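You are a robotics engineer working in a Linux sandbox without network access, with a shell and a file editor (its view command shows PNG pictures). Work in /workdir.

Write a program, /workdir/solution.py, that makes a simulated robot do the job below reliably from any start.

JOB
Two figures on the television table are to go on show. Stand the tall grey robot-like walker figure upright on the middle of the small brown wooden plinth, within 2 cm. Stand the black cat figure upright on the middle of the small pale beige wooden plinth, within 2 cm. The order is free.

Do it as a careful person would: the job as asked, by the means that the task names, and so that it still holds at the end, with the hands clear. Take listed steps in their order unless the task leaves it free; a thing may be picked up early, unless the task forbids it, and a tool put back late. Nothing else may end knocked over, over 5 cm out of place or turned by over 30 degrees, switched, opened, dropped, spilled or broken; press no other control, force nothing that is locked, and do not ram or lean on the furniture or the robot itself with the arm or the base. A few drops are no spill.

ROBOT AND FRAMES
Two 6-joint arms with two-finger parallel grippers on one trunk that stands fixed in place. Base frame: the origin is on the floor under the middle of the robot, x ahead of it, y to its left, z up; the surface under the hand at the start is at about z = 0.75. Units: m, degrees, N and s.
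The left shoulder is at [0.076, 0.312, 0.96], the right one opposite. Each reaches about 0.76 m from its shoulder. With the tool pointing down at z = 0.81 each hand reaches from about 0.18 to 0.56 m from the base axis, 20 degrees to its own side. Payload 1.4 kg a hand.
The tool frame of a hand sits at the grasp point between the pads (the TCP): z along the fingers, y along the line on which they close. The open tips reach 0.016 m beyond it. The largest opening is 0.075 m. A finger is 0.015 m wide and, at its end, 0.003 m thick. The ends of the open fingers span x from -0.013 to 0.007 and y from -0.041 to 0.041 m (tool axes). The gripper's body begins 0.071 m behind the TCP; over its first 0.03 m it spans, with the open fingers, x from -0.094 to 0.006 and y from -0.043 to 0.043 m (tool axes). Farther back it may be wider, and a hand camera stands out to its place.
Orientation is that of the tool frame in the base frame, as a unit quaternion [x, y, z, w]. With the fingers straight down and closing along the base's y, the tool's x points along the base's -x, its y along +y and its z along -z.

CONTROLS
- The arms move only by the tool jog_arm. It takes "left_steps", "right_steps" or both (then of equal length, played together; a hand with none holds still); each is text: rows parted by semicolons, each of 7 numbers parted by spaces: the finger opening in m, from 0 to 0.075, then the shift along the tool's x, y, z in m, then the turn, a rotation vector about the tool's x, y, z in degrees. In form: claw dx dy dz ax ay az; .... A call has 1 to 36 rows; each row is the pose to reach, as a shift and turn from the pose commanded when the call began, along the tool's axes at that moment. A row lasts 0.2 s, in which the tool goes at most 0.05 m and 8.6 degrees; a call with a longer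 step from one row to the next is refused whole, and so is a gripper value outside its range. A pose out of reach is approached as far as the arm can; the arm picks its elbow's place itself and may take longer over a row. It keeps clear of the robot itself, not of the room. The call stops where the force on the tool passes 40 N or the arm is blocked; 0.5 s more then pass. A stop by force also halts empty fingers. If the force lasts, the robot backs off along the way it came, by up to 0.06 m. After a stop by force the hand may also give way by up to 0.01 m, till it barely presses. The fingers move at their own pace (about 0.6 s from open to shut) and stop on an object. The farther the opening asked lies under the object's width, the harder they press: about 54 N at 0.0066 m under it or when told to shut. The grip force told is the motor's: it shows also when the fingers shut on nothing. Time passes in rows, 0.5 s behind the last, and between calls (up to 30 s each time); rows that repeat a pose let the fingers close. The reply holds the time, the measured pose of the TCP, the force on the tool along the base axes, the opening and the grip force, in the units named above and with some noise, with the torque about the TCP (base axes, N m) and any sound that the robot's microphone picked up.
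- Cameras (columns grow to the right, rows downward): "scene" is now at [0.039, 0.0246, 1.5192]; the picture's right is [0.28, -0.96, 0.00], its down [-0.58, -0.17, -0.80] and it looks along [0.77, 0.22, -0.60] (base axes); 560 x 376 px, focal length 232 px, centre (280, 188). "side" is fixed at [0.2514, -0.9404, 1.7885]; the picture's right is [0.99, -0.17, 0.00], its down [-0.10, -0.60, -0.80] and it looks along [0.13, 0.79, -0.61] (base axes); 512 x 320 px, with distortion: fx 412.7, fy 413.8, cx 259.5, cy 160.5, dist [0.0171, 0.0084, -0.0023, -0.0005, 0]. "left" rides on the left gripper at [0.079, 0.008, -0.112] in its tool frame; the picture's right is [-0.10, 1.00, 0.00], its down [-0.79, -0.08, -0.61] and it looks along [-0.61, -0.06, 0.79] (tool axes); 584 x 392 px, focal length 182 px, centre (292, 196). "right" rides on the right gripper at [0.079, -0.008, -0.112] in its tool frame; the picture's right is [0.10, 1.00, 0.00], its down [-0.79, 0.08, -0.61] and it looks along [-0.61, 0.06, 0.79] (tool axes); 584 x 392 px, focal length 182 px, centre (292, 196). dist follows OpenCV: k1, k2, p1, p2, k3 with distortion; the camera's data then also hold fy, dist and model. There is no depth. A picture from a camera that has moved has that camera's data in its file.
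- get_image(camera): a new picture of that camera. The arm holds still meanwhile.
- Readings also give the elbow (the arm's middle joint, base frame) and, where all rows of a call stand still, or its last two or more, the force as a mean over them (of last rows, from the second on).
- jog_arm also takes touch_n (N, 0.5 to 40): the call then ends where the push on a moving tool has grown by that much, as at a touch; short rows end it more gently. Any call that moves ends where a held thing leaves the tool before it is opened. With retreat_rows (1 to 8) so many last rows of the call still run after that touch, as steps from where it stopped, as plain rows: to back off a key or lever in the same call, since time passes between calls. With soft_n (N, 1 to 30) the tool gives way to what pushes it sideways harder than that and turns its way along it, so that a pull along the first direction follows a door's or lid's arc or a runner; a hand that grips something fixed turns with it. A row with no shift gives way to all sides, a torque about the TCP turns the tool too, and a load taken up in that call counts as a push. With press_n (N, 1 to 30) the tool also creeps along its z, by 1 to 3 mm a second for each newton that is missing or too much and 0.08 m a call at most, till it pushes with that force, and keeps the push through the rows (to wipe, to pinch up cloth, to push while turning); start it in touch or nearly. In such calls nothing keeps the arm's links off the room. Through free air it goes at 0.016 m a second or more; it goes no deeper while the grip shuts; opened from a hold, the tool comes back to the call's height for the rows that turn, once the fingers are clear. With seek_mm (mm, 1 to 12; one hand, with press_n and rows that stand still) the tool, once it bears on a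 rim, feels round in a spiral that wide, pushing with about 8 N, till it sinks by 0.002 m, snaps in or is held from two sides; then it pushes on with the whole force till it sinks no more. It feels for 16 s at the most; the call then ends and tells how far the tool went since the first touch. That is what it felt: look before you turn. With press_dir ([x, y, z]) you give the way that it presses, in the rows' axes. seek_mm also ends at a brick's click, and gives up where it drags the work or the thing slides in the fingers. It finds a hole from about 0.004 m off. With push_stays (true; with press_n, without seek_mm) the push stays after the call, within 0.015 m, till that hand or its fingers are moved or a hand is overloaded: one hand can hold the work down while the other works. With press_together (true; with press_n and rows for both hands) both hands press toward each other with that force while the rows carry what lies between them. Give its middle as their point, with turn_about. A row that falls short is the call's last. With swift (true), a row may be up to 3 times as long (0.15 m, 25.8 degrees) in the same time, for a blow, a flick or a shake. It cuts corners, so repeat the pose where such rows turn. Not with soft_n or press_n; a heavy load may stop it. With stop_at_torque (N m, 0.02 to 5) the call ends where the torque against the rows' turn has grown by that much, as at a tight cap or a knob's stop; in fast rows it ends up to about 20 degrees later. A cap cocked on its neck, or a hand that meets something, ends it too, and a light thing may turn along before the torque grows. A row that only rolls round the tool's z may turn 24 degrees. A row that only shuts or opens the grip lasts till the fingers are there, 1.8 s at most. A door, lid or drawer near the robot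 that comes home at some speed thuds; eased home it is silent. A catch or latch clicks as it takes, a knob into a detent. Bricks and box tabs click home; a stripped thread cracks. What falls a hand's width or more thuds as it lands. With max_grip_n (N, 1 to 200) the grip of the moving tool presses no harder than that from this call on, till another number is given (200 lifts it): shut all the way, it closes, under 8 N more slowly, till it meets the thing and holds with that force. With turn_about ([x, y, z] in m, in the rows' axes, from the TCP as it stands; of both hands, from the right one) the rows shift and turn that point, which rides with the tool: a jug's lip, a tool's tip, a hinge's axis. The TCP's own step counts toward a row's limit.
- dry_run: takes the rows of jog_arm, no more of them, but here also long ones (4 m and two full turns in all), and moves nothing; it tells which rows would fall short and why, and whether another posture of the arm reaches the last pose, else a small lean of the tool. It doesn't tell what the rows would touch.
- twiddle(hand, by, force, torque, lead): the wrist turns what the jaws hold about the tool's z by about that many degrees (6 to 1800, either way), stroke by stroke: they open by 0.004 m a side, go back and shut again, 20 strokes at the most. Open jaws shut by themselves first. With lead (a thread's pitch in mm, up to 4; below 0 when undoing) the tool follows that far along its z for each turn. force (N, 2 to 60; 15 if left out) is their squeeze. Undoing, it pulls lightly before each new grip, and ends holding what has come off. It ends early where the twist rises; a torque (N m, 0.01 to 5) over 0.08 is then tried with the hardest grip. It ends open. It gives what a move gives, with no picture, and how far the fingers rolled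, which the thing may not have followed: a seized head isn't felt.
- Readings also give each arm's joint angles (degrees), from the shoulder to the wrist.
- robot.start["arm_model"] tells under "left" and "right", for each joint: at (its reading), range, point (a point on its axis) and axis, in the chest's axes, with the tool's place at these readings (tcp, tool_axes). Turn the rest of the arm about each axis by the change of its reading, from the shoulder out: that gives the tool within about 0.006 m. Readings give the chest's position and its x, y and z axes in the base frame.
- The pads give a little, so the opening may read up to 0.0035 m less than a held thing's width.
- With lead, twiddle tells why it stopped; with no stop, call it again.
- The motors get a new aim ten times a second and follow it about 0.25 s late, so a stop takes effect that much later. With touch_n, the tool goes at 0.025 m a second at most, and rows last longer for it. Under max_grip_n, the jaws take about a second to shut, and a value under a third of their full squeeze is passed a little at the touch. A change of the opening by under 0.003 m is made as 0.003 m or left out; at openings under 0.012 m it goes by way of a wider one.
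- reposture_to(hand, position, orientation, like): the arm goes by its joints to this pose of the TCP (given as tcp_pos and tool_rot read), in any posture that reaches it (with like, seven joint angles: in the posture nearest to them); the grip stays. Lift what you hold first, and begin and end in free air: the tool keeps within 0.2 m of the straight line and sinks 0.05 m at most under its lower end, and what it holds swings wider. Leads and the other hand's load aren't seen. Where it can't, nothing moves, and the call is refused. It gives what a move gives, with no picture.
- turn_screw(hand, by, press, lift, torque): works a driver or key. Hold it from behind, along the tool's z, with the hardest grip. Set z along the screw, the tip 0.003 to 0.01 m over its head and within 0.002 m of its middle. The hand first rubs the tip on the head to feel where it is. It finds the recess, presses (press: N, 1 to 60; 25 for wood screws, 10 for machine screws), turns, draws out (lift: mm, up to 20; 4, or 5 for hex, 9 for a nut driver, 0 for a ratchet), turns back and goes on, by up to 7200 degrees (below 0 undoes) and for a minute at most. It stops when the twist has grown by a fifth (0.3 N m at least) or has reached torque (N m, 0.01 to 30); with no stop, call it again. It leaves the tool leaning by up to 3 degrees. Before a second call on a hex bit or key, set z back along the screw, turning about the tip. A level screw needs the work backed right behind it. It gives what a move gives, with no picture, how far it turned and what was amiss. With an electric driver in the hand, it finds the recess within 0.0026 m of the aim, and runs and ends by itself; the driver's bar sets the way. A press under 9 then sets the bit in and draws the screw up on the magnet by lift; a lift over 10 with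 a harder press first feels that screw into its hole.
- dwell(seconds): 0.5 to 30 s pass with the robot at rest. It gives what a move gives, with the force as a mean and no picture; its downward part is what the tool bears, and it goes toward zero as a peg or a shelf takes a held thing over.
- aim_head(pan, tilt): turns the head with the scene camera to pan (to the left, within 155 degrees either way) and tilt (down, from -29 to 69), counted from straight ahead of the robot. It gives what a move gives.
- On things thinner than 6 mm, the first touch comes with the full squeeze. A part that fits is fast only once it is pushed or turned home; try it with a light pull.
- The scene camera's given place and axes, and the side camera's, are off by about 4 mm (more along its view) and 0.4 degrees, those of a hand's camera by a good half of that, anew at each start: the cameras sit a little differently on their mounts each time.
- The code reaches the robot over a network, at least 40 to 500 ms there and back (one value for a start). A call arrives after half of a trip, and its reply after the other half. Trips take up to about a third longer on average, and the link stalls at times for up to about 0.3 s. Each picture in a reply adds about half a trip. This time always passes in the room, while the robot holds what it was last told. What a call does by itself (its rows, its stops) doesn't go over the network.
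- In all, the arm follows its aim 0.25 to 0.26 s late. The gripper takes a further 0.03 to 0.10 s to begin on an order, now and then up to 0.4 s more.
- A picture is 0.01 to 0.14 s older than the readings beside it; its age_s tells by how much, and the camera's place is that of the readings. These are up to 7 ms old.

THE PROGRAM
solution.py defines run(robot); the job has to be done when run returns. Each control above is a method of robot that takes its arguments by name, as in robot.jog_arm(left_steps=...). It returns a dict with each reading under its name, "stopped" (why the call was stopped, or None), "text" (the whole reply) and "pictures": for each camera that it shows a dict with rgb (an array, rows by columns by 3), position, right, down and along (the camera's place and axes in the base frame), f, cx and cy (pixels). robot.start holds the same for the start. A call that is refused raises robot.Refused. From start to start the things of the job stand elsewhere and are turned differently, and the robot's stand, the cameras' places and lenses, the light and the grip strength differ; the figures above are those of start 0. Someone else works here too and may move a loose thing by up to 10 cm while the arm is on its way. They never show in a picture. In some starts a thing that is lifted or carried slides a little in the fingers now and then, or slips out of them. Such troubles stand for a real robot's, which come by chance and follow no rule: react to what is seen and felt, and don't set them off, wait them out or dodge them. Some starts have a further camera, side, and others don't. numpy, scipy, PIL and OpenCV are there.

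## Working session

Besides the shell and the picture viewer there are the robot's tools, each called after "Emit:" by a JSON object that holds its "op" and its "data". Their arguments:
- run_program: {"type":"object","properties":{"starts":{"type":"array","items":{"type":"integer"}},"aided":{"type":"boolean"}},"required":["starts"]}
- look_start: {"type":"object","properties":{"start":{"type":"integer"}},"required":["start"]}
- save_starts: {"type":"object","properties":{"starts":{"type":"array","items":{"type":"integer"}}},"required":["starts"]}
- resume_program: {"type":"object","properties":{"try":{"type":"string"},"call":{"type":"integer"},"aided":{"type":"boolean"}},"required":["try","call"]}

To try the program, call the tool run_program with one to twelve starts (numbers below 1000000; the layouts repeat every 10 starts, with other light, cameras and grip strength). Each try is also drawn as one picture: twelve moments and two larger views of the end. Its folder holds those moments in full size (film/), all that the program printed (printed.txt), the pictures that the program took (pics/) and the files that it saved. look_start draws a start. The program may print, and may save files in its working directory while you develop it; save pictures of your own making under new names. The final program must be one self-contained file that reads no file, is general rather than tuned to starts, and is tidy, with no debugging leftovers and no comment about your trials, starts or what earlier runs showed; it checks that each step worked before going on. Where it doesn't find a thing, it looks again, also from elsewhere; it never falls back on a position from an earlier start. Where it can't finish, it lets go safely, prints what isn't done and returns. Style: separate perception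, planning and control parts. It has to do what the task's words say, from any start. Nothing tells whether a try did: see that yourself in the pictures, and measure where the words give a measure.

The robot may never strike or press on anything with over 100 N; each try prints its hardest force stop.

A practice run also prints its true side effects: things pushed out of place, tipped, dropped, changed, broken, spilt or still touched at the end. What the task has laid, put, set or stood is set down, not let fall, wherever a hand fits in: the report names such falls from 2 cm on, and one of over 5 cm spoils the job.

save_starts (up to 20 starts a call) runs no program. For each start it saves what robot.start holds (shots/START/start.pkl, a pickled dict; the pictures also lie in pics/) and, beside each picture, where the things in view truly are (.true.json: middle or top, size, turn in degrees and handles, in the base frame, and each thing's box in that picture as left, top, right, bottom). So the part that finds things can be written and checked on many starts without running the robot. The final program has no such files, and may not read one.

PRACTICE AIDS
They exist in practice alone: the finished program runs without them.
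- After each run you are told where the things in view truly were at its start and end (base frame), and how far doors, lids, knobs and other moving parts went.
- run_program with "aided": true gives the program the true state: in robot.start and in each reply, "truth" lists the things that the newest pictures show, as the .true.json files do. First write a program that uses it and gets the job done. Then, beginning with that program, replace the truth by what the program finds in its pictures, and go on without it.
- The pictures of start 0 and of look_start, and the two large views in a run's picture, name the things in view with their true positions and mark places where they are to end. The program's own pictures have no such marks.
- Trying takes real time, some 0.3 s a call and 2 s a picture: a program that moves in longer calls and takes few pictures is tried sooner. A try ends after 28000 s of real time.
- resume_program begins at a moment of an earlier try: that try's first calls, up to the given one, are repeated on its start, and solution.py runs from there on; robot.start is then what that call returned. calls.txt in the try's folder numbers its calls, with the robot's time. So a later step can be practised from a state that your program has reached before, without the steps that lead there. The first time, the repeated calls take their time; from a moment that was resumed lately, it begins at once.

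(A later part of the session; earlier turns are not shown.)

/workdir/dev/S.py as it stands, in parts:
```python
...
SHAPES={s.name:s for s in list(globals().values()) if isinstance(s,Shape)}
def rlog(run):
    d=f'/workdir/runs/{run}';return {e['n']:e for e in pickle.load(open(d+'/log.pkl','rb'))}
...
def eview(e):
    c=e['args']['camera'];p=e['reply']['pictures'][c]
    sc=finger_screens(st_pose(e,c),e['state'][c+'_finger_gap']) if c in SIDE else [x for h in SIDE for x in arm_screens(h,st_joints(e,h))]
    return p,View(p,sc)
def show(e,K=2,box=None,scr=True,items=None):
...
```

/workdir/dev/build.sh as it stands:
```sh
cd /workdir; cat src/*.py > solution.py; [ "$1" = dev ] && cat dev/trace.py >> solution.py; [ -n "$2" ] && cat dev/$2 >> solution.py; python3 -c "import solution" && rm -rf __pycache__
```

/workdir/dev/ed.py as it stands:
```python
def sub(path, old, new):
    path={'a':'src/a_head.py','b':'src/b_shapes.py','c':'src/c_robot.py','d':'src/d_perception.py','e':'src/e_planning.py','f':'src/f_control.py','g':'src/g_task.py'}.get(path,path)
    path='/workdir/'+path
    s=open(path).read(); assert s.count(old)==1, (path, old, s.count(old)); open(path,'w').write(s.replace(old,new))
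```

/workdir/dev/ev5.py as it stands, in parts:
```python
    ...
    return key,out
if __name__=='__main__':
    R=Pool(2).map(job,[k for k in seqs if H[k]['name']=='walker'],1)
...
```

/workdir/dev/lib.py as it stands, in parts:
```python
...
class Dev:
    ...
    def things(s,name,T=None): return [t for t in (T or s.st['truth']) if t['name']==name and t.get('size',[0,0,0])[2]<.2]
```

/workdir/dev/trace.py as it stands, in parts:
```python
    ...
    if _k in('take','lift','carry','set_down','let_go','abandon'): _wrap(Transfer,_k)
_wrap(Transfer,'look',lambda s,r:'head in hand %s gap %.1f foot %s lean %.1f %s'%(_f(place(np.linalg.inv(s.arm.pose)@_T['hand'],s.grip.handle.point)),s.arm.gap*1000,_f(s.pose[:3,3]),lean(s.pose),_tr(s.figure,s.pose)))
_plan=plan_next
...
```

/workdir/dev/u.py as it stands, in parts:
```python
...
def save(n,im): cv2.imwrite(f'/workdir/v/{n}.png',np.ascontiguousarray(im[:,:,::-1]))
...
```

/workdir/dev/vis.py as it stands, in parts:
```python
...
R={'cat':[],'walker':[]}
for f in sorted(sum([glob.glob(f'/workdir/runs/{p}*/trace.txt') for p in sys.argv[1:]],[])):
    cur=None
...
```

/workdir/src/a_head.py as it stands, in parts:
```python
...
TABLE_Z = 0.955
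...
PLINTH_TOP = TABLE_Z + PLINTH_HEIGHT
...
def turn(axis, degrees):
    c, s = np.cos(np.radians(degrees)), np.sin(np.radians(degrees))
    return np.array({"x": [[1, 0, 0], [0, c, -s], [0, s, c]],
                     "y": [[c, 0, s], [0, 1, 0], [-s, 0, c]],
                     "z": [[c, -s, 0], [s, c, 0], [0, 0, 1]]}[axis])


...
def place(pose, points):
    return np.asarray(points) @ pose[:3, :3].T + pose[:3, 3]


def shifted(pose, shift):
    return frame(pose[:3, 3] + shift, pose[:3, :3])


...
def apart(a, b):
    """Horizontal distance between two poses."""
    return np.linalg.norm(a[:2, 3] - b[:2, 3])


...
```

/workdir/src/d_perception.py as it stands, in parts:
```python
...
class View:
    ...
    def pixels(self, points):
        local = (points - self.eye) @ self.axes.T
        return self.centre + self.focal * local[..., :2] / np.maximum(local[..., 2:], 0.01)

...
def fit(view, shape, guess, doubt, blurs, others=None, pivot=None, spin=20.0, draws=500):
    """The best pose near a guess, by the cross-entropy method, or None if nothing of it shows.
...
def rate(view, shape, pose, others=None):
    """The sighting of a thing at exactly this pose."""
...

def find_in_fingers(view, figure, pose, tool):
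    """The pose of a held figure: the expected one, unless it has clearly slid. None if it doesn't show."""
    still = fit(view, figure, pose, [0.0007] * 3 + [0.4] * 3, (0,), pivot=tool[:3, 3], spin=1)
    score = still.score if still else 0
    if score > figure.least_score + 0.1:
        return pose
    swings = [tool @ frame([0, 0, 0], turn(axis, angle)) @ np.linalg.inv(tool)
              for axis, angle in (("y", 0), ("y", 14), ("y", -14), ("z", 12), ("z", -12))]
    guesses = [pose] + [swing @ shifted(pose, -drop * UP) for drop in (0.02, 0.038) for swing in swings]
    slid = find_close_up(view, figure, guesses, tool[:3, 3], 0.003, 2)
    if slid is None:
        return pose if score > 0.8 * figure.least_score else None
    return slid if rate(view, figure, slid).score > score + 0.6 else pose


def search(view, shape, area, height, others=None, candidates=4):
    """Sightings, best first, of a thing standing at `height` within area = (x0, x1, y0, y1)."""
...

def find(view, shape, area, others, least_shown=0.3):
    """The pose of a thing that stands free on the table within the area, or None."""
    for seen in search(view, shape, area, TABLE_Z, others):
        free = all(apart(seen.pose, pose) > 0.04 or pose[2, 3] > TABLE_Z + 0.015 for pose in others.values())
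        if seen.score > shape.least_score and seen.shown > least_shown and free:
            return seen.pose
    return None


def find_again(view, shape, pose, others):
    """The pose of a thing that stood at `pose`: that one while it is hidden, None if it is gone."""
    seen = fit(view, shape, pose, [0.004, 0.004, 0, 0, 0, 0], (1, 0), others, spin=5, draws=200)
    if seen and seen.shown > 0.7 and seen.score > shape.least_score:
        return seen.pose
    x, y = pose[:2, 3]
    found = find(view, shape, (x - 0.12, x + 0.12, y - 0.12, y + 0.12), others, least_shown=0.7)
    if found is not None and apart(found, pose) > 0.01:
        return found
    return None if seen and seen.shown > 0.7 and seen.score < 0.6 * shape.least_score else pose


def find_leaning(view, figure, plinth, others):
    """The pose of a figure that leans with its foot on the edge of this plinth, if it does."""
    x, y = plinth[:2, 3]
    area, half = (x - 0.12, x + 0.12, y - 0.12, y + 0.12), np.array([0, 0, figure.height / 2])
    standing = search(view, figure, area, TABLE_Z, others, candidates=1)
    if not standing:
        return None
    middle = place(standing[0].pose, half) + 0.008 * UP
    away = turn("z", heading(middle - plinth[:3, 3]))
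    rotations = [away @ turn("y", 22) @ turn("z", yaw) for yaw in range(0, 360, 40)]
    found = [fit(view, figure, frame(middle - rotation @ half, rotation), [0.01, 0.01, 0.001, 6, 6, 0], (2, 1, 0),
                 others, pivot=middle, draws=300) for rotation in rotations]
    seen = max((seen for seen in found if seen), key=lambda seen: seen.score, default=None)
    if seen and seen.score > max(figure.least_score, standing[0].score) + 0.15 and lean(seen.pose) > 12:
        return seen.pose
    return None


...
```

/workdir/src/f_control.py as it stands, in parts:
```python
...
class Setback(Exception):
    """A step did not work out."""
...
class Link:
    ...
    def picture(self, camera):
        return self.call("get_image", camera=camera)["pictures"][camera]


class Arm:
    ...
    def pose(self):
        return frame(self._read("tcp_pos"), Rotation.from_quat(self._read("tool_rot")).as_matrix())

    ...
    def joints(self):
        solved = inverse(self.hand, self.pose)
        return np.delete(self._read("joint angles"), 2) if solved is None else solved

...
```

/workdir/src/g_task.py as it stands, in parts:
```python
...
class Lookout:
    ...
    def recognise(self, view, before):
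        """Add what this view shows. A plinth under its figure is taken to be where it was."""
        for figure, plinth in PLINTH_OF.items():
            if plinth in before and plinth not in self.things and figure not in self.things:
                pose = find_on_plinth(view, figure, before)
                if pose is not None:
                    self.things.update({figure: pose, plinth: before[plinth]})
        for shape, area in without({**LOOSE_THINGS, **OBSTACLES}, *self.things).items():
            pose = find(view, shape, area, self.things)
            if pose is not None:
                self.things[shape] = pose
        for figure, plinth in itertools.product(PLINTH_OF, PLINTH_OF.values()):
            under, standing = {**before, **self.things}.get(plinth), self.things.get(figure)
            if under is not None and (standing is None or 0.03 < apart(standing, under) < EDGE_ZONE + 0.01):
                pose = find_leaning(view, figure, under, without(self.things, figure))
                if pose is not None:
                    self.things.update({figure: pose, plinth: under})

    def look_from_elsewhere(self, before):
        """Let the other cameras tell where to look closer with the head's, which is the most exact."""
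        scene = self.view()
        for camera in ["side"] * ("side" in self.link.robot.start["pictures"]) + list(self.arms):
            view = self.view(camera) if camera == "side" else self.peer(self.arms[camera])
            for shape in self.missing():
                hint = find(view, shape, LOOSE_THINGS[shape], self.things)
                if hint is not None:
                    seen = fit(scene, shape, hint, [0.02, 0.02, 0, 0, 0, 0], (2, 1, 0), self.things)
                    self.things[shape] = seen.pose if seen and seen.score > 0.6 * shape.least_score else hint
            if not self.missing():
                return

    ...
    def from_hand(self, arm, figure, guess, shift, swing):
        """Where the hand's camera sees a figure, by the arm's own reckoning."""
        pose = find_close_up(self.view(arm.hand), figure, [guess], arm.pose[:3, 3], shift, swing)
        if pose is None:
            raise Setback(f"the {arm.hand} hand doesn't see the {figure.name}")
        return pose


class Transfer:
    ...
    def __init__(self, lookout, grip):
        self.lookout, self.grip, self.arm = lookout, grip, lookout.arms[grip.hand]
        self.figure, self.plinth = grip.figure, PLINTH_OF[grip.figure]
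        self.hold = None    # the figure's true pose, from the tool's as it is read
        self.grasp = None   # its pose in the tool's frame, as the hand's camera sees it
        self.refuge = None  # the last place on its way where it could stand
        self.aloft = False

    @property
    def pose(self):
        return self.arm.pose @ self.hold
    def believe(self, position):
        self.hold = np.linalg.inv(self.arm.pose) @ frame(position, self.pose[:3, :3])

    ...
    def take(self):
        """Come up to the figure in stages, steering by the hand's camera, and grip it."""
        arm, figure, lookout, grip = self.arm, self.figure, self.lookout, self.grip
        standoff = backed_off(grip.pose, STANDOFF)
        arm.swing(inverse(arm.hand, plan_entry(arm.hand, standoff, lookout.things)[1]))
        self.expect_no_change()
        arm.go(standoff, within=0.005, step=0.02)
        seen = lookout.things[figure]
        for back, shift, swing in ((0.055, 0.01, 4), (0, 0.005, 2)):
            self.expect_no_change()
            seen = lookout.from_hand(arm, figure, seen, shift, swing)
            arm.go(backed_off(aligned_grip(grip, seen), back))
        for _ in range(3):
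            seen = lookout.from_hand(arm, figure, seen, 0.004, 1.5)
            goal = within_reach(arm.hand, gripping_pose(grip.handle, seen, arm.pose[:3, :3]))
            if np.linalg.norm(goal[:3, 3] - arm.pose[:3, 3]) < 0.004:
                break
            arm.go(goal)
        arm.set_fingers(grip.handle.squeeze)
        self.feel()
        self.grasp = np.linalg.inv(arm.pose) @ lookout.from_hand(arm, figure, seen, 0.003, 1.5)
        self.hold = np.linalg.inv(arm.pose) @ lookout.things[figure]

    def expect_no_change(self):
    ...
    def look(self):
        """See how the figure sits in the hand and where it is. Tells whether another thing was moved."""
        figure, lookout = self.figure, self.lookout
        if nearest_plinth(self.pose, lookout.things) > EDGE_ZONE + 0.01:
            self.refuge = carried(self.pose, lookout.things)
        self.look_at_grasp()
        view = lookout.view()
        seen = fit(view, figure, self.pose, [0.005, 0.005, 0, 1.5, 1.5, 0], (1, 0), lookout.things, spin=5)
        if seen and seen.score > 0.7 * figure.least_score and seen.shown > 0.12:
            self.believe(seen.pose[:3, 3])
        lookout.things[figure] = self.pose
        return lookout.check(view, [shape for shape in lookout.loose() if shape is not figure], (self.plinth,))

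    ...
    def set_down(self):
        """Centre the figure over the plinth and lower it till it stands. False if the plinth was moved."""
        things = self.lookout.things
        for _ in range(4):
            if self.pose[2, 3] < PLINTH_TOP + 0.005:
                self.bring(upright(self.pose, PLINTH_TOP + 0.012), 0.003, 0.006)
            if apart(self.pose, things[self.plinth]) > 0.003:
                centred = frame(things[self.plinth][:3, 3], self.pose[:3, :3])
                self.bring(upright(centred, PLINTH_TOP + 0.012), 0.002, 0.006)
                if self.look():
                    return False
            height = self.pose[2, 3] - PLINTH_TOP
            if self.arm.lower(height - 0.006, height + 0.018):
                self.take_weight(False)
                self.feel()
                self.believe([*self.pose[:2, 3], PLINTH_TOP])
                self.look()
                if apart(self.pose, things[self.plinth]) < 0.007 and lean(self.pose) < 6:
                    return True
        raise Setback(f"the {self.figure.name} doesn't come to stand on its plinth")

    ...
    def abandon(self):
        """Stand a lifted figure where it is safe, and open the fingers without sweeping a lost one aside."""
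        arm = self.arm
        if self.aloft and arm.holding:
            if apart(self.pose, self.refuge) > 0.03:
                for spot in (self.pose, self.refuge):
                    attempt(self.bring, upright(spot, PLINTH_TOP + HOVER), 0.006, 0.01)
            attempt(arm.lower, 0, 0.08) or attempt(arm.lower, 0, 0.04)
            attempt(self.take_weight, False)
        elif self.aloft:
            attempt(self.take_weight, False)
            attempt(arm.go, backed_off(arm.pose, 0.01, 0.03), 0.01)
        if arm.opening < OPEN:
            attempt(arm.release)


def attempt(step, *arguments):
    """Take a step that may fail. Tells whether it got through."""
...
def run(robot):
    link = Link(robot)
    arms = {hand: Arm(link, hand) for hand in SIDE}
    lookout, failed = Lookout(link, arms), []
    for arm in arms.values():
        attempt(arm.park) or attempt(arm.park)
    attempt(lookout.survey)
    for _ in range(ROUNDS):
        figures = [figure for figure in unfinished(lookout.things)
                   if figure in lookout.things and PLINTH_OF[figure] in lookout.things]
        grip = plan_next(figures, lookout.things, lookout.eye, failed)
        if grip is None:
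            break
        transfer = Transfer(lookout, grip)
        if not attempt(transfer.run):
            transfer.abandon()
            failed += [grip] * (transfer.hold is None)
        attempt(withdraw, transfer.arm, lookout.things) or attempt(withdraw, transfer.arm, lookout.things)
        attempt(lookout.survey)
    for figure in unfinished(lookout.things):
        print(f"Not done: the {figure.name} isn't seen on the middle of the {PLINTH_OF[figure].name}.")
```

```bash
cd /workdir/dev; python3 - <<'EOF'
from ed import sub
sub('d','''    if seen and seen.shown > 0.7 and seen.score > shape.least_score:
        return seen.pose
    x, y = pose[:2, 3]
    found = find(view, shape, (x - 0.12, x + 0.12, y - 0.12, y + 0.12), others, least_shown=0.7)
    if found is not None and apart(found, pose) > 0.01:
        return found
    return None if seen and seen.shown > 0.7 and seen.score < 0.6 * shape.least_score else pose
''','''    if seen and seen.shown > 0.7 and seen.score > shape.least_score and apart(seen.pose, pose) < 0.005:
        return seen.pose
    found = find(view, shape, around(pose, 0.12), others)
    if found is not None:
        return found if apart(found, pose) > 0.012 or rate(view, shape, found, others).shown > 0.7 else pose
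    return None if seen and seen.shown > 0.3 and seen.score < 0.6 * seen.shown * shape.least_score else pose


def find_carried(view, figure, pose, others, doubt):
    """The pose of a carried figure whose height is known and whose place is in doubt, or None."""
    offsets = np.arange(-(doubt // 0.016), doubt // 0.016 + 1) * 0.016
    found = [fit(view, figure, shifted(pose, [x, y, 0]), [0.005, 0.005, 0, 1.5, 1.5, 0], (1, 0), others, spin=5)
             for x, y in itertools.product(offsets, offsets)]
    found = [seen for seen in found if seen and seen.score > 0.7 * figure.least_score and seen.shown > 0.12]
    return max(found, key=lambda seen: seen.score - 10 * apart(seen.pose, pose)).pose if found else None
''')
sub('d','''def find(view, shape, area, others, least_shown=0.3):''','''def around(pose, distance):
    x, y = pose[:2, 3]
    return x - distance, x + distance, y - distance, y + distance


def find(view, shape, area, others):''')
sub('d','seen.shown > least_shown and free','seen.shown > 0.3 and free')
sub('d','''    x, y = plinth[:2, 3]
    area, half = (x - 0.12, x + 0.12, y - 0.12, y + 0.12), np.array([0, 0, figure.height / 2])
    standing = search(view, figure, area, TABLE_Z, others, candidates=1)
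    if not standing:
        return None
''','''    standing = search(view, figure, around(plinth, 0.12), TABLE_Z, others, candidates=1)
    if not standing:
        return None
    half = np.array([0, 0, figure.height / 2])
''')
sub('d','''    x, y = plinth[:2, 3]
    area = (x - 0.03, x + 0.03, y - 0.03, y + 0.03)
    for seen in search(view, figure, area, PLINTH_TOP,''','''    for seen in search(view, figure, around(plinth, 0.03), PLINTH_TOP,''')
EOF
cat > ev6.py <<'EOF'
# find_again / find_carried on logged scene pictures, with and without pretended moves
from S import *
from multiprocessing import Pool
def job(run):
    L=rlog(run);out=[];rng=np.random.default_rng(1)
    for n,e in L.items():
        if e['control']!='get_image' or e['args']['camera']!='scene': continue
        notes=[x for x in e['notes'] if x[3]]
        if not notes: continue
        p,v=eview(e)
        for name,guess,s,o in notes:
            sh=SHAPES[name];o={SHAPES[k]:x for k,x in o.items()};a=rng.uniform(0,360)
            if guess[2,3]>TABLE_Z+.005:
                if not s or s[1]<.7*sh.least_score or s[2]<.12 or sys.argv[1]!='c': continue
                d=rng.uniform(.012,.03);r0=find_carried(v,sh,guess,o,.02);r1=find_carried(v,sh,shifted(guess,d*turn('z',a)[:,0]),o,.02)
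                out.append(('c',run,n,name,s[2],*[-1 if r is None else 1000*apart(r,s[0]) for r in(r0,r1)],d))
            elif sys.argv[1]=='a' and (not s or s[2]<.7 or rng.random()<.1):
                d=rng.choice([.02,.035,.06,.09]);g=shifted(guess,d*turn('z',a)[:,0]);r0=find_again(v,sh,guess,o);r1=find_again(v,sh,g,o)
                out.append(('a',run,n,name,s[2] if s else 0,*[-1 if r is None else 1000*apart(r,guess) for r in(r0,r1)],d))
    return out
if __name__=='__main__':
    runs=[os.path.basename(d) for p in sys.argv[2:] for d in sorted(glob.glob(f'/workdir/runs/{p}*'))]
    R=sum(Pool(2).map(job,runs,1),[]);pickle.dump(R,open('ev6.pkl','wb'))
    for name in SHAPES:
        for lo,hi in((0,.3),(.3,.5),(.5,.7),(.7,1.1)):
            A=[r for r in R if r[3]==name and lo<=r[4]<hi]
            if A: print(name,lo,len(A),'| unmoved wrong',[(r[1][1:].replace('start',''),r[2],round(r[5])) for r in A if not 0<=r[5]<(6 if r[0]=='c' else 12)][:6],'| moved: found %d gone %d wrong %d'%(sum(0<=r[6]<10 for r in A),sum(r[6]<0 for r in A),sum(r[6]>=10 for r in A)),[(round(r[7]*1000),round(r[6])) for r in A if r[6]>=10 and (lo>0 or r[0]=='c')][:7])
EOF
time python3 ev6.py a 019 017_start3 017_start1 017_start28 016_start2[0-5]; time python3 ev6.py c 019 017_start3 017_start1 017_start28
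```

```text
cat 0 16 | unmoved wrong [] | moved: found 0 gone 8 wrong 8 []
cat 0.3 16 | unmoved wrong [] | moved: found 12 gone 0 wrong 4 [(90, 90), (90, 90), (20, 20), (90, 90)]
cat 0.5 11 | unmoved wrong [] | moved: found 11 gone 0 wrong 0 []
cat 0.7 10 | unmoved wrong [] | moved: found 10 gone 0 wrong 0 []
walker 0 6 | unmoved wrong [] | moved: found 0 gone 0 wrong 6 []
walker 0.3 22 | unmoved wrong [] | moved: found 22 gone 0 wrong 0 []
walker 0.5 30 | unmoved wrong [] | moved: found 30 gone 0 wrong 0 []
walker 0.7 1 | unmoved wrong [] | moved: found 1 gone 0 wrong 0 []
brown plinth 0 9 | unmoved wrong [] | moved: found 0 gone 4 wrong 5 []
brown plinth 0.3 32 | unmoved wrong [] | moved: found 10 gone 14 wrong 8 [(90, 90), (20, 20), (60, 60), (20, 20), (60, 60), (90, 90), (20, 20)]
brown plinth 0.5 11 | unmoved wrong [('16_20', 35, 15), ('16_20', 39, 15)] | moved: found 5 gone 3 wrong 3 [(20, 15), (35, 15), (60, 60)]
brown plinth 0.7 21 | unmoved wrong [] | moved: found 21 gone 0 wrong 0 []
beige plinth 0.3 19 | unmoved wrong [] | moved: found 11 gone 6 wrong 2 [(35, 35), (20, 20)]
beige plinth 0.5 6 | unmoved wrong [] | moved: found 5 gone 1 wrong 0 []
beige plinth 0.7 7 | unmoved wrong [] | moved: found 7 gone 0 wrong 0 []
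cat 0 29 | unmoved wrong [('17_31', 39, 17)] | moved: found 28 gone 0 wrong 1 [(15, 17)]
cat 0.3 23 | unmoved wrong [] | moved: found 23 gone 0 wrong 0 []
walker 0.3 74 | unmoved wrong [] | moved: found 74 gone 0 wrong 0 []
walker 0.5 17 | unmoved wrong [] | moved: found 17 gone 0 wrong 0 []
real	1m0.341s
user	1m54.393s
sys	0m1.309s

real	1m4.872s
user	2m0.694s
sys	0m0.512s
```

```bash
cd /workdir/dev; cat > t.py <<'EOF'
from S import *
ims=[]
for run,n,nm in (('016_start20',35,'brown plinth'),('016_start20',39,'brown plinth'),('017_start31',39,'cat')):
    e=rlog(run)[n];p,v=eview(e);sh=SHAPES[nm]
    name,guess,s,o=[x for x in e['notes'] if x[0]==nm and x[3]][0];o={SHAPES[k]:x for k,x in o.items()}
    f=find_again(v,sh,guess,o) if nm!='cat' else find_carried(v,sh,guess,o,.02)
    print(n,rate(v,sh,guess,o)[1:],s[1:],rate(v,sh,f,o)[1:],(f-guess)[:3,3].round(3))
    u=v.pixels(place(guess,[0,0,.0])).astype(int)
    ims.append(np.vstack([show(e,5,(u[0]-35,u[1]-40,u[0]+35,u[1]+20),items=[(sh,x)]) for x in(guess,f)]))
save('t',np.hstack(ims))
EOF
python3 t.py
```

```text
35 (1.2911862134933472, np.float64(0.6666666666666666)) (1.5414986610412598, np.float64(0.5862068965517241)) (1.8679503202438354, np.float64(0.5789473684210527)) [0.012 0.01  0.   ]
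39 (1.3521398305892944, np.float64(0.6842105263157895)) (1.6225166320800781, np.float64(0.6206896551724138)) (2.0560290813446045, np.float64(0.543859649122807)) [0.012 0.01  0.   ]
39 (0.8635950684547424, np.float64(0.1708542713567839)) (1.158079743385315, np.float64(0.13402061855670103)) (1.2408456802368164, np.float64(0.24043715846994534)) [-0.011  0.002  0.   ]
```

View /workdir/v/t.png

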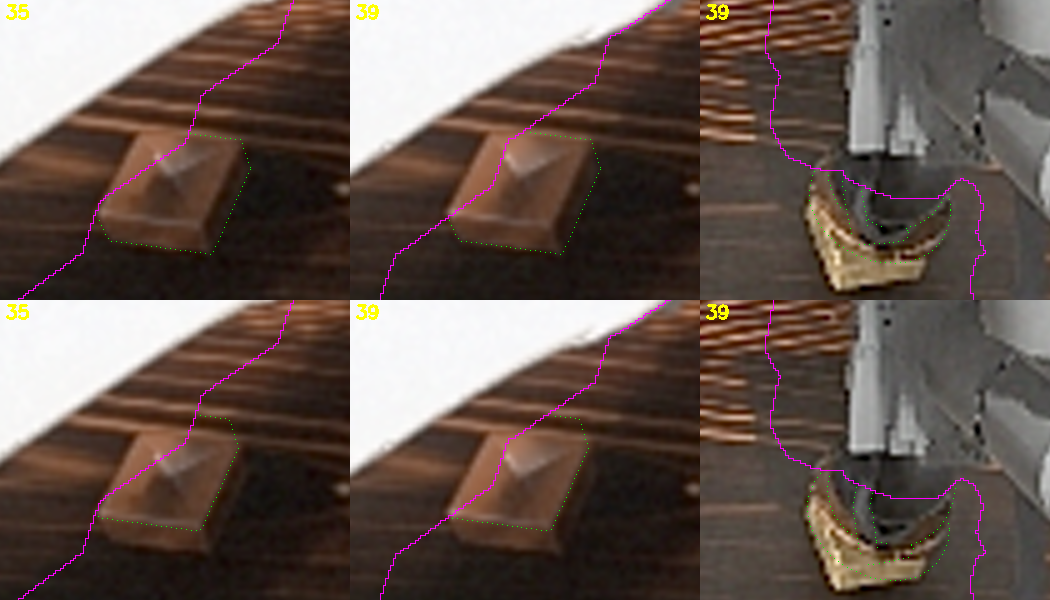

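```bash
cd /workdir/dev; python3 - <<'EOF'
from ed import sub
sub('d','''    if seen and seen.shown > 0.7 and seen.score > shape.least_score and apart(seen.pose, pose) < 0.005:
        return seen.pose
    found = find(view, shape, around(pose, 0.12), others)
    if found is not None:
        return found if apart(found, pose) > 0.012 or rate(view, shape, found, others).shown > 0.7 else pose
    return None if seen and seen.shown > 0.3 and seen.score < 0.6 * seen.shown * shape.least_score else pose
''','''    quality, shown = (seen.score / shape.least_score, seen.shown) if seen else (0, 0)
    if quality > 1 and shown > 0.7:
        return seen.pose
    found = find(view, shape, around(pose, 0.12), others)
    if found is not None and apart(found, pose) > (0.025 if quality > 0.7 else 0.012):
        return found
    return None if shown > 0.3 and quality < 0.6 * shown else pose
''')
sub('d','''def find_carried(view, figure, pose, others, doubt):
    """The pose of a carried figure whose height is known and whose place is in doubt, or None."""
    offsets = np.arange(-(doubt // 0.016), doubt // 0.016 + 1) * 0.016
''','''def find_carried(view, figure, pose, others, widely):
    """The pose of a carried figure, at the height where it is expected, or None if it doesn't show."""
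    offsets = (-0.016, 0, 0.016) if widely else (0,)
''')
sub('d','seen.score - 10 * apart(seen.pose, pose)','seen.score - 15 * apart(seen.pose, pose)')
sub('g','''        seen = fit(view, figure, self.pose, [0.005, 0.005, 0, 1.5, 1.5, 0], (1, 0), lookout.things, spin=5)
        if seen and seen.score > 0.7 * figure.least_score and seen.shown > 0.12:
            self.believe(seen.pose[:3, 3])
''','''        seen = find_carried(view, figure, self.pose, lookout.things, widely=not self.sighted)
        if seen is not None:
            self.believe(seen[:3, 3])
            self.sighted = True
''')
sub('g','''        self.aloft = False

    @property''','''        self.aloft = False
        self.sighted = False  # by the head's camera, since it was gripped

    @property''')
sub('g','''        self.grasp = np.linalg.inv(arm.pose) @ lookout.from_hand(arm, figure, seen, 0.003, 1.5)
        self.hold = np.linalg.inv(arm.pose) @ lookout.things[figure]
''','''        seen = lookout.from_hand(arm, figure, seen, 0.003, 1.5)
        self.grasp = np.linalg.inv(arm.pose) @ seen
        self.hold = np.linalg.inv(arm.pose) @ reconciled(lookout.things[figure], seen, grip.handle.point)
''')
sub('g','''        things = self.lookout.things
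        for _ in range(4):''','''        things = self.lookout.things
        if not self.sighted:
            raise Setback(f"the arm hides the {self.figure.name}")
        for _ in range(4):''')
sub('d','''def find_in_fingers(''','''def reconciled(pose, close_up, point):
    """A figure's pose as the head's camera last saw it, drawn along if the hand has found it elsewhere."""
    offset = (place(close_up, point) - place(pose, point)) * [1, 1, 0]
    return shifted(pose, offset * (1 - 0.015 / max(np.linalg.norm(offset), 0.015)))


def find_in_fingers(''')
sub('g',"failed += [grip] * (transfer.hold is None)","failed += [grip] * (not transfer.sighted)")
EOF
sed -i 's/,o,.02)/,o,True)/g' ev6.py; python3 ev6.py a 019 017_start3 017_start1 017_start28 016_start2[0-5];  python3 ev6.py c 019 017_start3 017_start1 017_start28
cd ..; grep -v "fit \|search\|Transfer.take\| go \|park" runs/020_start39/trace.txt | sed -n '/PLAN cat/,$p' | cut -c1-150 | sed 's/head in hand //' | grep -v "hand walker\|hand cat.*tilt 0" | head -70
```

```text
cat 0 16 | unmoved wrong [] | moved: found 0 gone 8 wrong 8 []
cat 0.3 16 | unmoved wrong [] | moved: found 10 gone 0 wrong 6 [(90, 90), (90, 90), (20, 20), (20, 20), (20, 20), (90, 90)]
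cat 0.5 11 | unmoved wrong [] | moved: found 7 gone 0 wrong 4 [(20, 20), (20, 20), (20, 20), (20, 20)]
cat 0.7 10 | unmoved wrong [] | moved: found 10 gone 0 wrong 0 []
walker 0 6 | unmoved wrong [] | moved: found 0 gone 0 wrong 6 []
walker 0.3 22 | unmoved wrong [] | moved: found 13 gone 0 wrong 9 [(20, 20), (20, 20), (20, 20), (20, 20), (20, 20), (20, 20), (20, 20)]
walker 0.5 30 | unmoved wrong [] | moved: found 24 gone 0 wrong 6 [(20, 20), (20, 20), (20, 20), (20, 20), (20, 20), (20, 20)]
walker 0.7 1 | unmoved wrong [] | moved: found 0 gone 0 wrong 1 [(35, 18)]
brown plinth 0 9 | unmoved wrong [] | moved: found 0 gone 4 wrong 5 []
brown plinth 0.3 32 | unmoved wrong [] | moved: found 7 gone 14 wrong 11 [(20, 20), (90, 90), (20, 20), (60, 60), (20, 20), (20, 20), (60, 60)]
brown plinth 0.5 11 | unmoved wrong [] | moved: found 3 gone 3 wrong 5 [(20, 20), (20, 20), (35, 15), (60, 60), (20, 20)]
brown plinth 0.7 21 | unmoved wrong [] | moved: found 20 gone 0 wrong 1 [(20, 11)]
beige plinth 0.3 19 | unmoved wrong [] | moved: found 10 gone 6 wrong 3 [(35, 35), (20, 20), (20, 20)]
beige plinth 0.5 6 | unmoved wrong [] | moved: found 2 gone 1 wrong 3 [(20, 20), (20, 20), (20, 20)]
beige plinth 0.7 7 | unmoved wrong [] | moved: found 7 gone 0 wrong 0 []
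cat 0 29 | unmoved wrong [('17_31', 39, 17)] | moved: found 28 gone 0 wrong 1 [(15, 17)]
cat 0.3 23 | unmoved wrong [] | moved: found 23 gone 0 wrong 0 []
walker 0.3 74 | unmoved wrong [] | moved: found 74 gone 0 wrong 0 []
walker 0.5 17 | unmoved wrong [] | moved: found 17 gone 0 wrong 0 []
#116 t128 PLAN cat right cost 0.2 pitch 32 az 22
#131 t152   set_fingers (1 calls) gap 0.0433 at [620 -88 1053]
#132 t152    hand cat score 1.81 d [3 7 -0] lean 6.2 err [9 -8 6] tilt 2
#132 t152 Transfer.lift
#137 t157   look (2 calls) [-0 3 -7] gap 43.3 foot [592 -82 981] lean 0.2 err [-2 7 0] tilt 3
#137 t157 Transfer.carry
#139 t160   ! stopped stopped in row 1 (right hand): the held thing left the tool; the commanded pose is now the measured one
Setback: the fingers don't hold the cat.
#139 t160 Transfer.abandon
#141 t163   set_fingers (1 calls) gap 0.0749 at [563 -70 1119]
#149 t174 PLAN cat right cost 0.1 pitch 32 az 26
#165 t198   set_fingers (1 calls) gap 0.0422 at [559 -66 1055]
#166 t198    hand cat score 1.90 d [0 9 1] lean 8.1 err [9 -10 6] tilt 3
#166 t198 Transfer.lift
#171 t203   look (2 calls) [1 4 -6] gap 41.8 foot [531 -65 982] lean 0.4 err [-0 6 -0] tilt 4
#171 t203 Transfer.carry
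Setback: pretend.
#172 t205 Transfer.abandon
#188 t220   lower (14 calls) [0 80] -> True at [546 -76 1055]
#190 t222   set_fingers (1 calls) gap 0.0749 at [544 -76 1055]
#198 t232 PLAN cat right cost 0.1 pitch 32 az 26
#212 t254   set_fingers (1 calls) gap 0.0422 at [541 -78 1052]
#213 t254    hand cat score 1.84 d [0 9 2] lean 9.8 err [10 -11 6] tilt 5
#213 t254 Transfer.lift
#218 t260   look (2 calls) [-3 3 -5] gap 42.2 foot [517 -79 982] lean 0.2 err [1 3 -2] tilt 5
#218 t260 Transfer.carry
#220 t262    hand cat score 1.94 d [-9 -9 -40] lean 19.4 err [18 -22 10] tilt 14
#220 t262   ! slid
Setback: the cat has slid in the fingers.
#220 t262 Transfer.abandon
#238 t282   lower (16 calls) [0 80] -> True at [540 -83 1088]
#240 t284   set_fingers (1 calls) gap 0.0749 at [539 -83 1084]
#248 t295 PLAN cat right cost 0.1 pitch 32 az 26
#264 t319   set_fingers (1 calls) gap 0.0418 at [532 -79 1054]
#265 t319    hand cat score 1.79 d [-3 8 1] lean 7.9 err [10 -10 6] tilt 3
#265 t319 Transfer.lift
#269 t324    hand cat score 1.88 d [-4 -4 -17] lean 6.5 err [11 -7 6] tilt 2
#269 t324   ! slid
Setback: the cat has slid in the fingers.
#269 t324 Transfer.abandon
#277 t334   lower (8 calls) [0 80] -> True at [520 -88 1070]
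#279 t336   set_fingers (1 calls) gap 0.0745 at [519 -89 1066]
#289 t349 PLAN cat right cost 0.1 pitch 32 az 27
#306 t374   set_fingers (1 calls) gap 0.0422 at [522 -81 1055]
#307 t374    hand cat score 1.75 d [-1 5 2] lean 7.7 err [11 -9 6] tilt 3
#307 t374 Transfer.lift
#311 t379    hand cat score 1.88 d [-3 -3 -23] lean 6.0 err [10 -7 6] tilt 1
#311 t379   ! slid
Setback: the cat has slid in the fingers.
#311 t379 Transfer.abandon
#316 t385   lower (5 calls) [0 80] -> True at [510 -88 1078]
#318 t388   set_fingers (1 calls) gap 0.0745 at [509 -88 1077]
#328 t401 PLAN cat right cost 0.1 pitch 32 az 27
#347 t427   set_fingers (1 calls) gap 0.0422 at [508 -83 1052]
#348 t427    hand cat score 1.84 d [0 7 1] lean 8.6 err [11 -10 6] tilt 4
#348 t427 Transfer.lift
#353 t432   look (2 calls) [-2 3 -7] gap 41.8 foot [483 -84 989] lean 0.3 err [1 5 -1] tilt 4
#353 t432 Transfer.carry
#356 t434   look (2 calls) [-2 3 -7] gap 41.8 foot [467 -54 996] lean 0.4 err [2 4 -1] tilt 5
#359 t437   look (2 calls) [-2 3 -7] gap 41.8 foot [431 22 996] lean 0.1 err [3 4 -1] tilt 4
#359 t437 Transfer.set_down
#362 t438   look (2 calls) [-2 3 -7] gap 41.8 foot [428 24 988] lean 0.2 err [3 5 -1] tilt 4
#368 t444   lower (6 calls) [5 29] -> True at [440 23 1074]
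#371 t445   look (2 calls) [-2 3 -7] gap 41.8 foot [429 26 977] lean 0.3 err [3 4 -2] tilt 4
#371 t445 Transfer.let_go
#372 t447   set_fingers (1 calls) gap 0.0749 at [440 23 1073]
#380 t458 PLAN None
```

```bash
cd /workdir/dev; python3 - <<'EOF'
from ed import sub
sub('d','''    seen = fit(view, shape, pose, [0.004, 0.004, 0, 0, 0, 0], (1, 0), others, spin=5, draws=200)
    quality, shown = (seen.score / shape.least_score, seen.shown) if seen else (0, 0)
    if quality > 1 and shown > 0.7:
        return seen.pose
    found = find(view, shape, around(pose, 0.12), others)
    if found is not None and apart(found, pose) > (0.025 if quality > 0.7 else 0.012):
        return found
    return None if shown > 0.3 and quality < 0.6 * shown else pose
''','''    there = rate(view, shape, pose, others)
    quality, shown = (there.score / shape.least_score, there.shown) if there else (0, 0)
    if quality > 1.2 and shown > 0.5:
        return pose
    found = find(view, shape, around(pose, 0.12), others)
    if found:
        sure = found.shown > 0.8 or apart(found.pose, pose) > (0.025 if quality > 0.6 else 0.01)
        return found.pose if sure else pose
    return None if shown > 0.3 and quality < 0.5 * shown else pose
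''')
sub('d','''    """The pose of a thing that stands free on the table within the area, or None."""''','''    """The sighting of a thing that stands free on the table within the area, or None."""''')
sub('d','''and free:
            return seen.pose''','''and free:
            return seen''')
sub('g','''            pose = find(view, shape, area, self.things)
            if pose is not None:
                self.things[shape] = pose
''','''            seen = find(view, shape, area, self.things)
            if seen:
                self.things[shape] = seen.pose
''')
sub('g','''                if hint is not None:
                    seen = fit(scene, shape, hint, [0.02, 0.02, 0, 0, 0, 0], (2, 1, 0), self.things)
                    self.things[shape] = seen.pose if seen and seen.score > 0.6 * shape.least_score else hint
''','''                if hint:
                    seen = fit(scene, shape, hint.pose, [0.02, 0.02, 0, 0, 0, 0], (2, 1, 0), self.things)
                    self.things[shape] = (seen if seen and seen.score > 0.6 * shape.least_score else hint).pose
''')
sub('g',"attempt(arm.lower, 0, 0.08) or attempt(arm.lower, 0, 0.04)","attempt(arm.lower, self.pose[2, 3] - TABLE_Z - 0.012, 0.08) or attempt(arm.lower, 0, 0.04)")
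EOF
python3 ev6.py a 019 017_start3 017_start1 017_start28 016_start2[0-5]; grep -v "fit scene\|search [lt]" ../runs/020_start34/trace.txt | sed -n 1,40p | cut -c1-150
```

```text
cat 0 16 | unmoved wrong [] | moved: found 0 gone 10 wrong 6 []
cat 0.3 16 | unmoved wrong [] | moved: found 12 gone 0 wrong 4 [(90, 90), (90, 90), (20, 20), (90, 90)]
cat 0.5 11 | unmoved wrong [] | moved: found 11 gone 0 wrong 0 []
cat 0.7 10 | unmoved wrong [] | moved: found 10 gone 0 wrong 0 []
walker 0 6 | unmoved wrong [] | moved: found 0 gone 0 wrong 6 []
walker 0.3 22 | unmoved wrong [] | moved: found 21 gone 0 wrong 1 [(20, 20)]
walker 0.5 30 | unmoved wrong [] | moved: found 29 gone 0 wrong 1 [(20, 20)]
walker 0.7 1 | unmoved wrong [] | moved: found 1 gone 0 wrong 0 []
brown plinth 0 9 | unmoved wrong [] | moved: found 0 gone 5 wrong 4 []
brown plinth 0.3 32 | unmoved wrong [] | moved: found 10 gone 15 wrong 7 [(90, 90), (20, 20), (60, 60), (20, 20), (60, 60), (90, 90), (20, 20)]
brown plinth 0.5 11 | unmoved wrong [] | moved: found 5 gone 3 wrong 3 [(20, 15), (35, 15), (60, 60)]
brown plinth 0.7 21 | unmoved wrong [] | moved: found 21 gone 0 wrong 0 []
beige plinth 0.3 19 | unmoved wrong [] | moved: found 11 gone 8 wrong 0 []
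beige plinth 0.5 6 | unmoved wrong [] | moved: found 5 gone 1 wrong 0 []
beige plinth 0.7 7 | unmoved wrong [] | moved: found 7 gone 0 wrong 0 []
#2 t4   park (2 calls) left
#5 t9   go (3 calls) right at [350 -409 1021] off [1 -3 1] 0.3deg J3 84 lag [-1 -10 5 0 -4 -2] F [3 -1 1]
#7 t14   park (5 calls) right
#9 t15    search cat 1.93/1.00 [485 -93] y58 1.24/1.00 [485 -91] y17 1.10/1.00 [485 -93] y115 err [-6 -7 -0] tilt 0
#9 t15    search walker 2.11/1.00 [684 40] y-13 2.10/1.00 [682 40] y166 2.06/1.00 [684 40] y161 err [-6 -5 0] tilt 0
#9 t15    search beige plinth 2.84/1.00 [426 9] y-1 0.63/1.00 [414 196] y1 0.54/1.00 [523 326] y46 err [-7 -6 0] tilt 0
#9 t15    search brown plinth 2.20/1.00 [414 196] y-0 1.30/1.00 [322 -342] y0 1.13/0.77 [412 -44] y2 err [-6 -4 0] tilt 0
#11 t21    search cat 1.86/1.00 [479 -90] y52 1.25/0.40 [729 -178] y-176 1.09/1.00 [478 -88] y18 err [-11 -3 -0] tilt 0
#11 t21    search walker 2.07/1.00 [677 42] y169 2.05/1.00 [676 43] y-15 2.00/1.00 [678 42] y-12 err [-13 -3 0] tilt 0
#11 t21    search beige plinth 2.98/1.00 [421 12] y-1 0.58/1.00 [409 196] y1 0.33/0.65 [414 428] y1 err [-12 -3 0] tilt 0
#11 t21    search brown plinth 2.34/1.00 [409 197] y0 1.28/1.00 [320 -354] y2 1.15/0.75 [408 -41] y-2 err [-11 -3 0] tilt 0
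#13 t27    search cat 1.90/0.99 [491 -95] y56 1.23/0.99 [490 -93] y13 1.19/0.31 [741 -113] y-146 err [1 -8 -0] tilt 0
#13 t27    search walker 2.08/1.00 [692 39] y170 2.07/1.00 [693 39] y-9 2.05/1.00 [693 39] y-8 err [2 -6 0] tilt 0
#13 t27    search beige plinth 3.10/1.00 [432 8] y-1 3.09/1.00 [432 8] y-0 0.76/0.41 [527 328] y54 err [-1 -7 0] tilt 0
#13 t27    search brown plinth 2.46/1.00 [419 196] y0 1.12/1.00 [611 -328] y-0 0.90/0.76 [418 -46] y2 err [-1 -4 0] tilt 0
#16 t32    search cat 1.50/0.23 [735 -70] y137 1.15/1.00 [488 -83] y50 1.00/1.00 [489 -84] y92 err [245 16 -0] tilt 0
#16 t32    fit side cat score 1.95 shown 1.00 at [484 -93 955] d [-3 -10 0] lean 0.0 err [-6 -6 -0] tilt 0
#16 t32    search walker 2.11/1.00 [689 48] y-9 2.03/1.00 [691 49] y170 1.60/1.00 [691 50] y99 err [-1 3 0] tilt 0
#16 t32    fit side walker score 2.08 shown 1.00 at [682 40 955] d [-7 -8 0] lean 0.0 err [-8 -5 0] tilt 0
#16 t32    search beige plinth 2.79/1.00 [434 19] y-1 1.97/0.53 [416 -354] y1 1.00/1.00 [298 -9] y1 err [1 4 0] tilt 0
#16 t32    fit side beige plinth score 2.84 shown 1.00 at [426 9 955] d [-7 -10 0] lean 0.0 err [-7 -6 0] tilt 0
#16 t32    search brown plinth 1.85/1.00 [420 205] y-2 1.10/0.52 [432 20] y1 0.92/0.68 [423 -256] y-3 err [-0 5 0] tilt 0
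#16 t32    fit side brown plinth score 2.25 shown 1.00 at [414 196 955] d [-6 -10 0] lean 0.0 err [-6 -4 0] tilt 0
#16 t32 PLAN walker left cost 0.2 pitch 6 az -23
#16 t32 Transfer.take
#20 t46   go (2 calls) left at [585 82 1123] off [-1 2 0] 0.5deg J3 96 lag [-3 10 -3 1 -2 -3] F [-2 0 2]
#21 t46    search walker 1.88/0.57 [685 40] y-16 1.83/0.64 [685 40] y166 1.81/0.56 [686 40] y-12 err [-5 -5 0] tilt 0
#22 t46    hand walker score 2.22 d [-4 4 7] lean 6.2 err [-8 -16 7] tilt 0
#23 t51   go (1 calls) left at [634 67 1130] off [1 1 0] 0.3deg J3 83 lag [-2 8 -6 -0 -3 3] F [-8 3 -3]
#24 t51    search walker 2.02/0.52 [684 40] y168 1.91/0.50 [685 40] y-14 1.53/0.53 [670 40] y9 err [-6 -5 0] tilt 0
#25 t51    hand walker score 2.22 d [4 -2 0] lean 5.3 err [-19 -9 8] tilt 0
#27 t57   go (2 calls) left at [690 41 1129] off [-0 -1 -1] 0.4deg J3 44 lag [1 10 -12 11 -1 -1] F [-13 5 -5]
#28 t57    hand walker score 2.07 d [2 -1 -0] lean 4.8 err [-14 -12 7] tilt 0
#29 t61   set_fingers (1 calls) gap 0.0335 at [690 41 1128]
#30 t61    hand walker score 2.32 d [-4 -3 0] lean 4.7 err [-18 -12 6] tilt 1
#30 t61 Transfer.lift
#32 t66   go (1 calls) left at [677 47 1148] off [1 0 -6] 0.7deg J3 43 lag [2 -23 -11 -29 2 -2] F [-4 1 -6]
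#33 t66    fit left walker score 2.32 shown 0.16 at [656 38 982] d [-0 -1 -0] lean 5.3 err [-19 -11 9] tilt 1
#34 t66   look (2 calls) head in hand [-2 -4 -8] gap 33.5 foot [667 44 975] lean 0.7 err [-8 -5 2] tilt 1
#34 t66 Transfer.carry
```

```bash
cd /workdir/dev; python3 - <<'EOF'
from ed import sub
sub('d','''        free = all(apart(seen.pose, pose) > 0.04 or pose[2, 3] > TABLE_Z + 0.015 for pose in others.values())
''','''        free = all(apart(seen.pose, pose) > max(0.04, 0.7 * thing.radius) or pose[2, 3] > TABLE_Z + 0.015
                   for thing, pose in others.items())
''')
sub('a','''round the soft joints. The task part takes each figure by its head and checks every step.
''','''round the soft joints. The task part carries the walker by its head and the cat by its neck,
low over the table, checks every step, and takes a new grip if a figure slips.
''')
EOF
cd ..; sh dev/build.sh dev; mkdir -p dev/old/src_021; cp src/*.py dev/old/src_021
```

```text
(no output)
```

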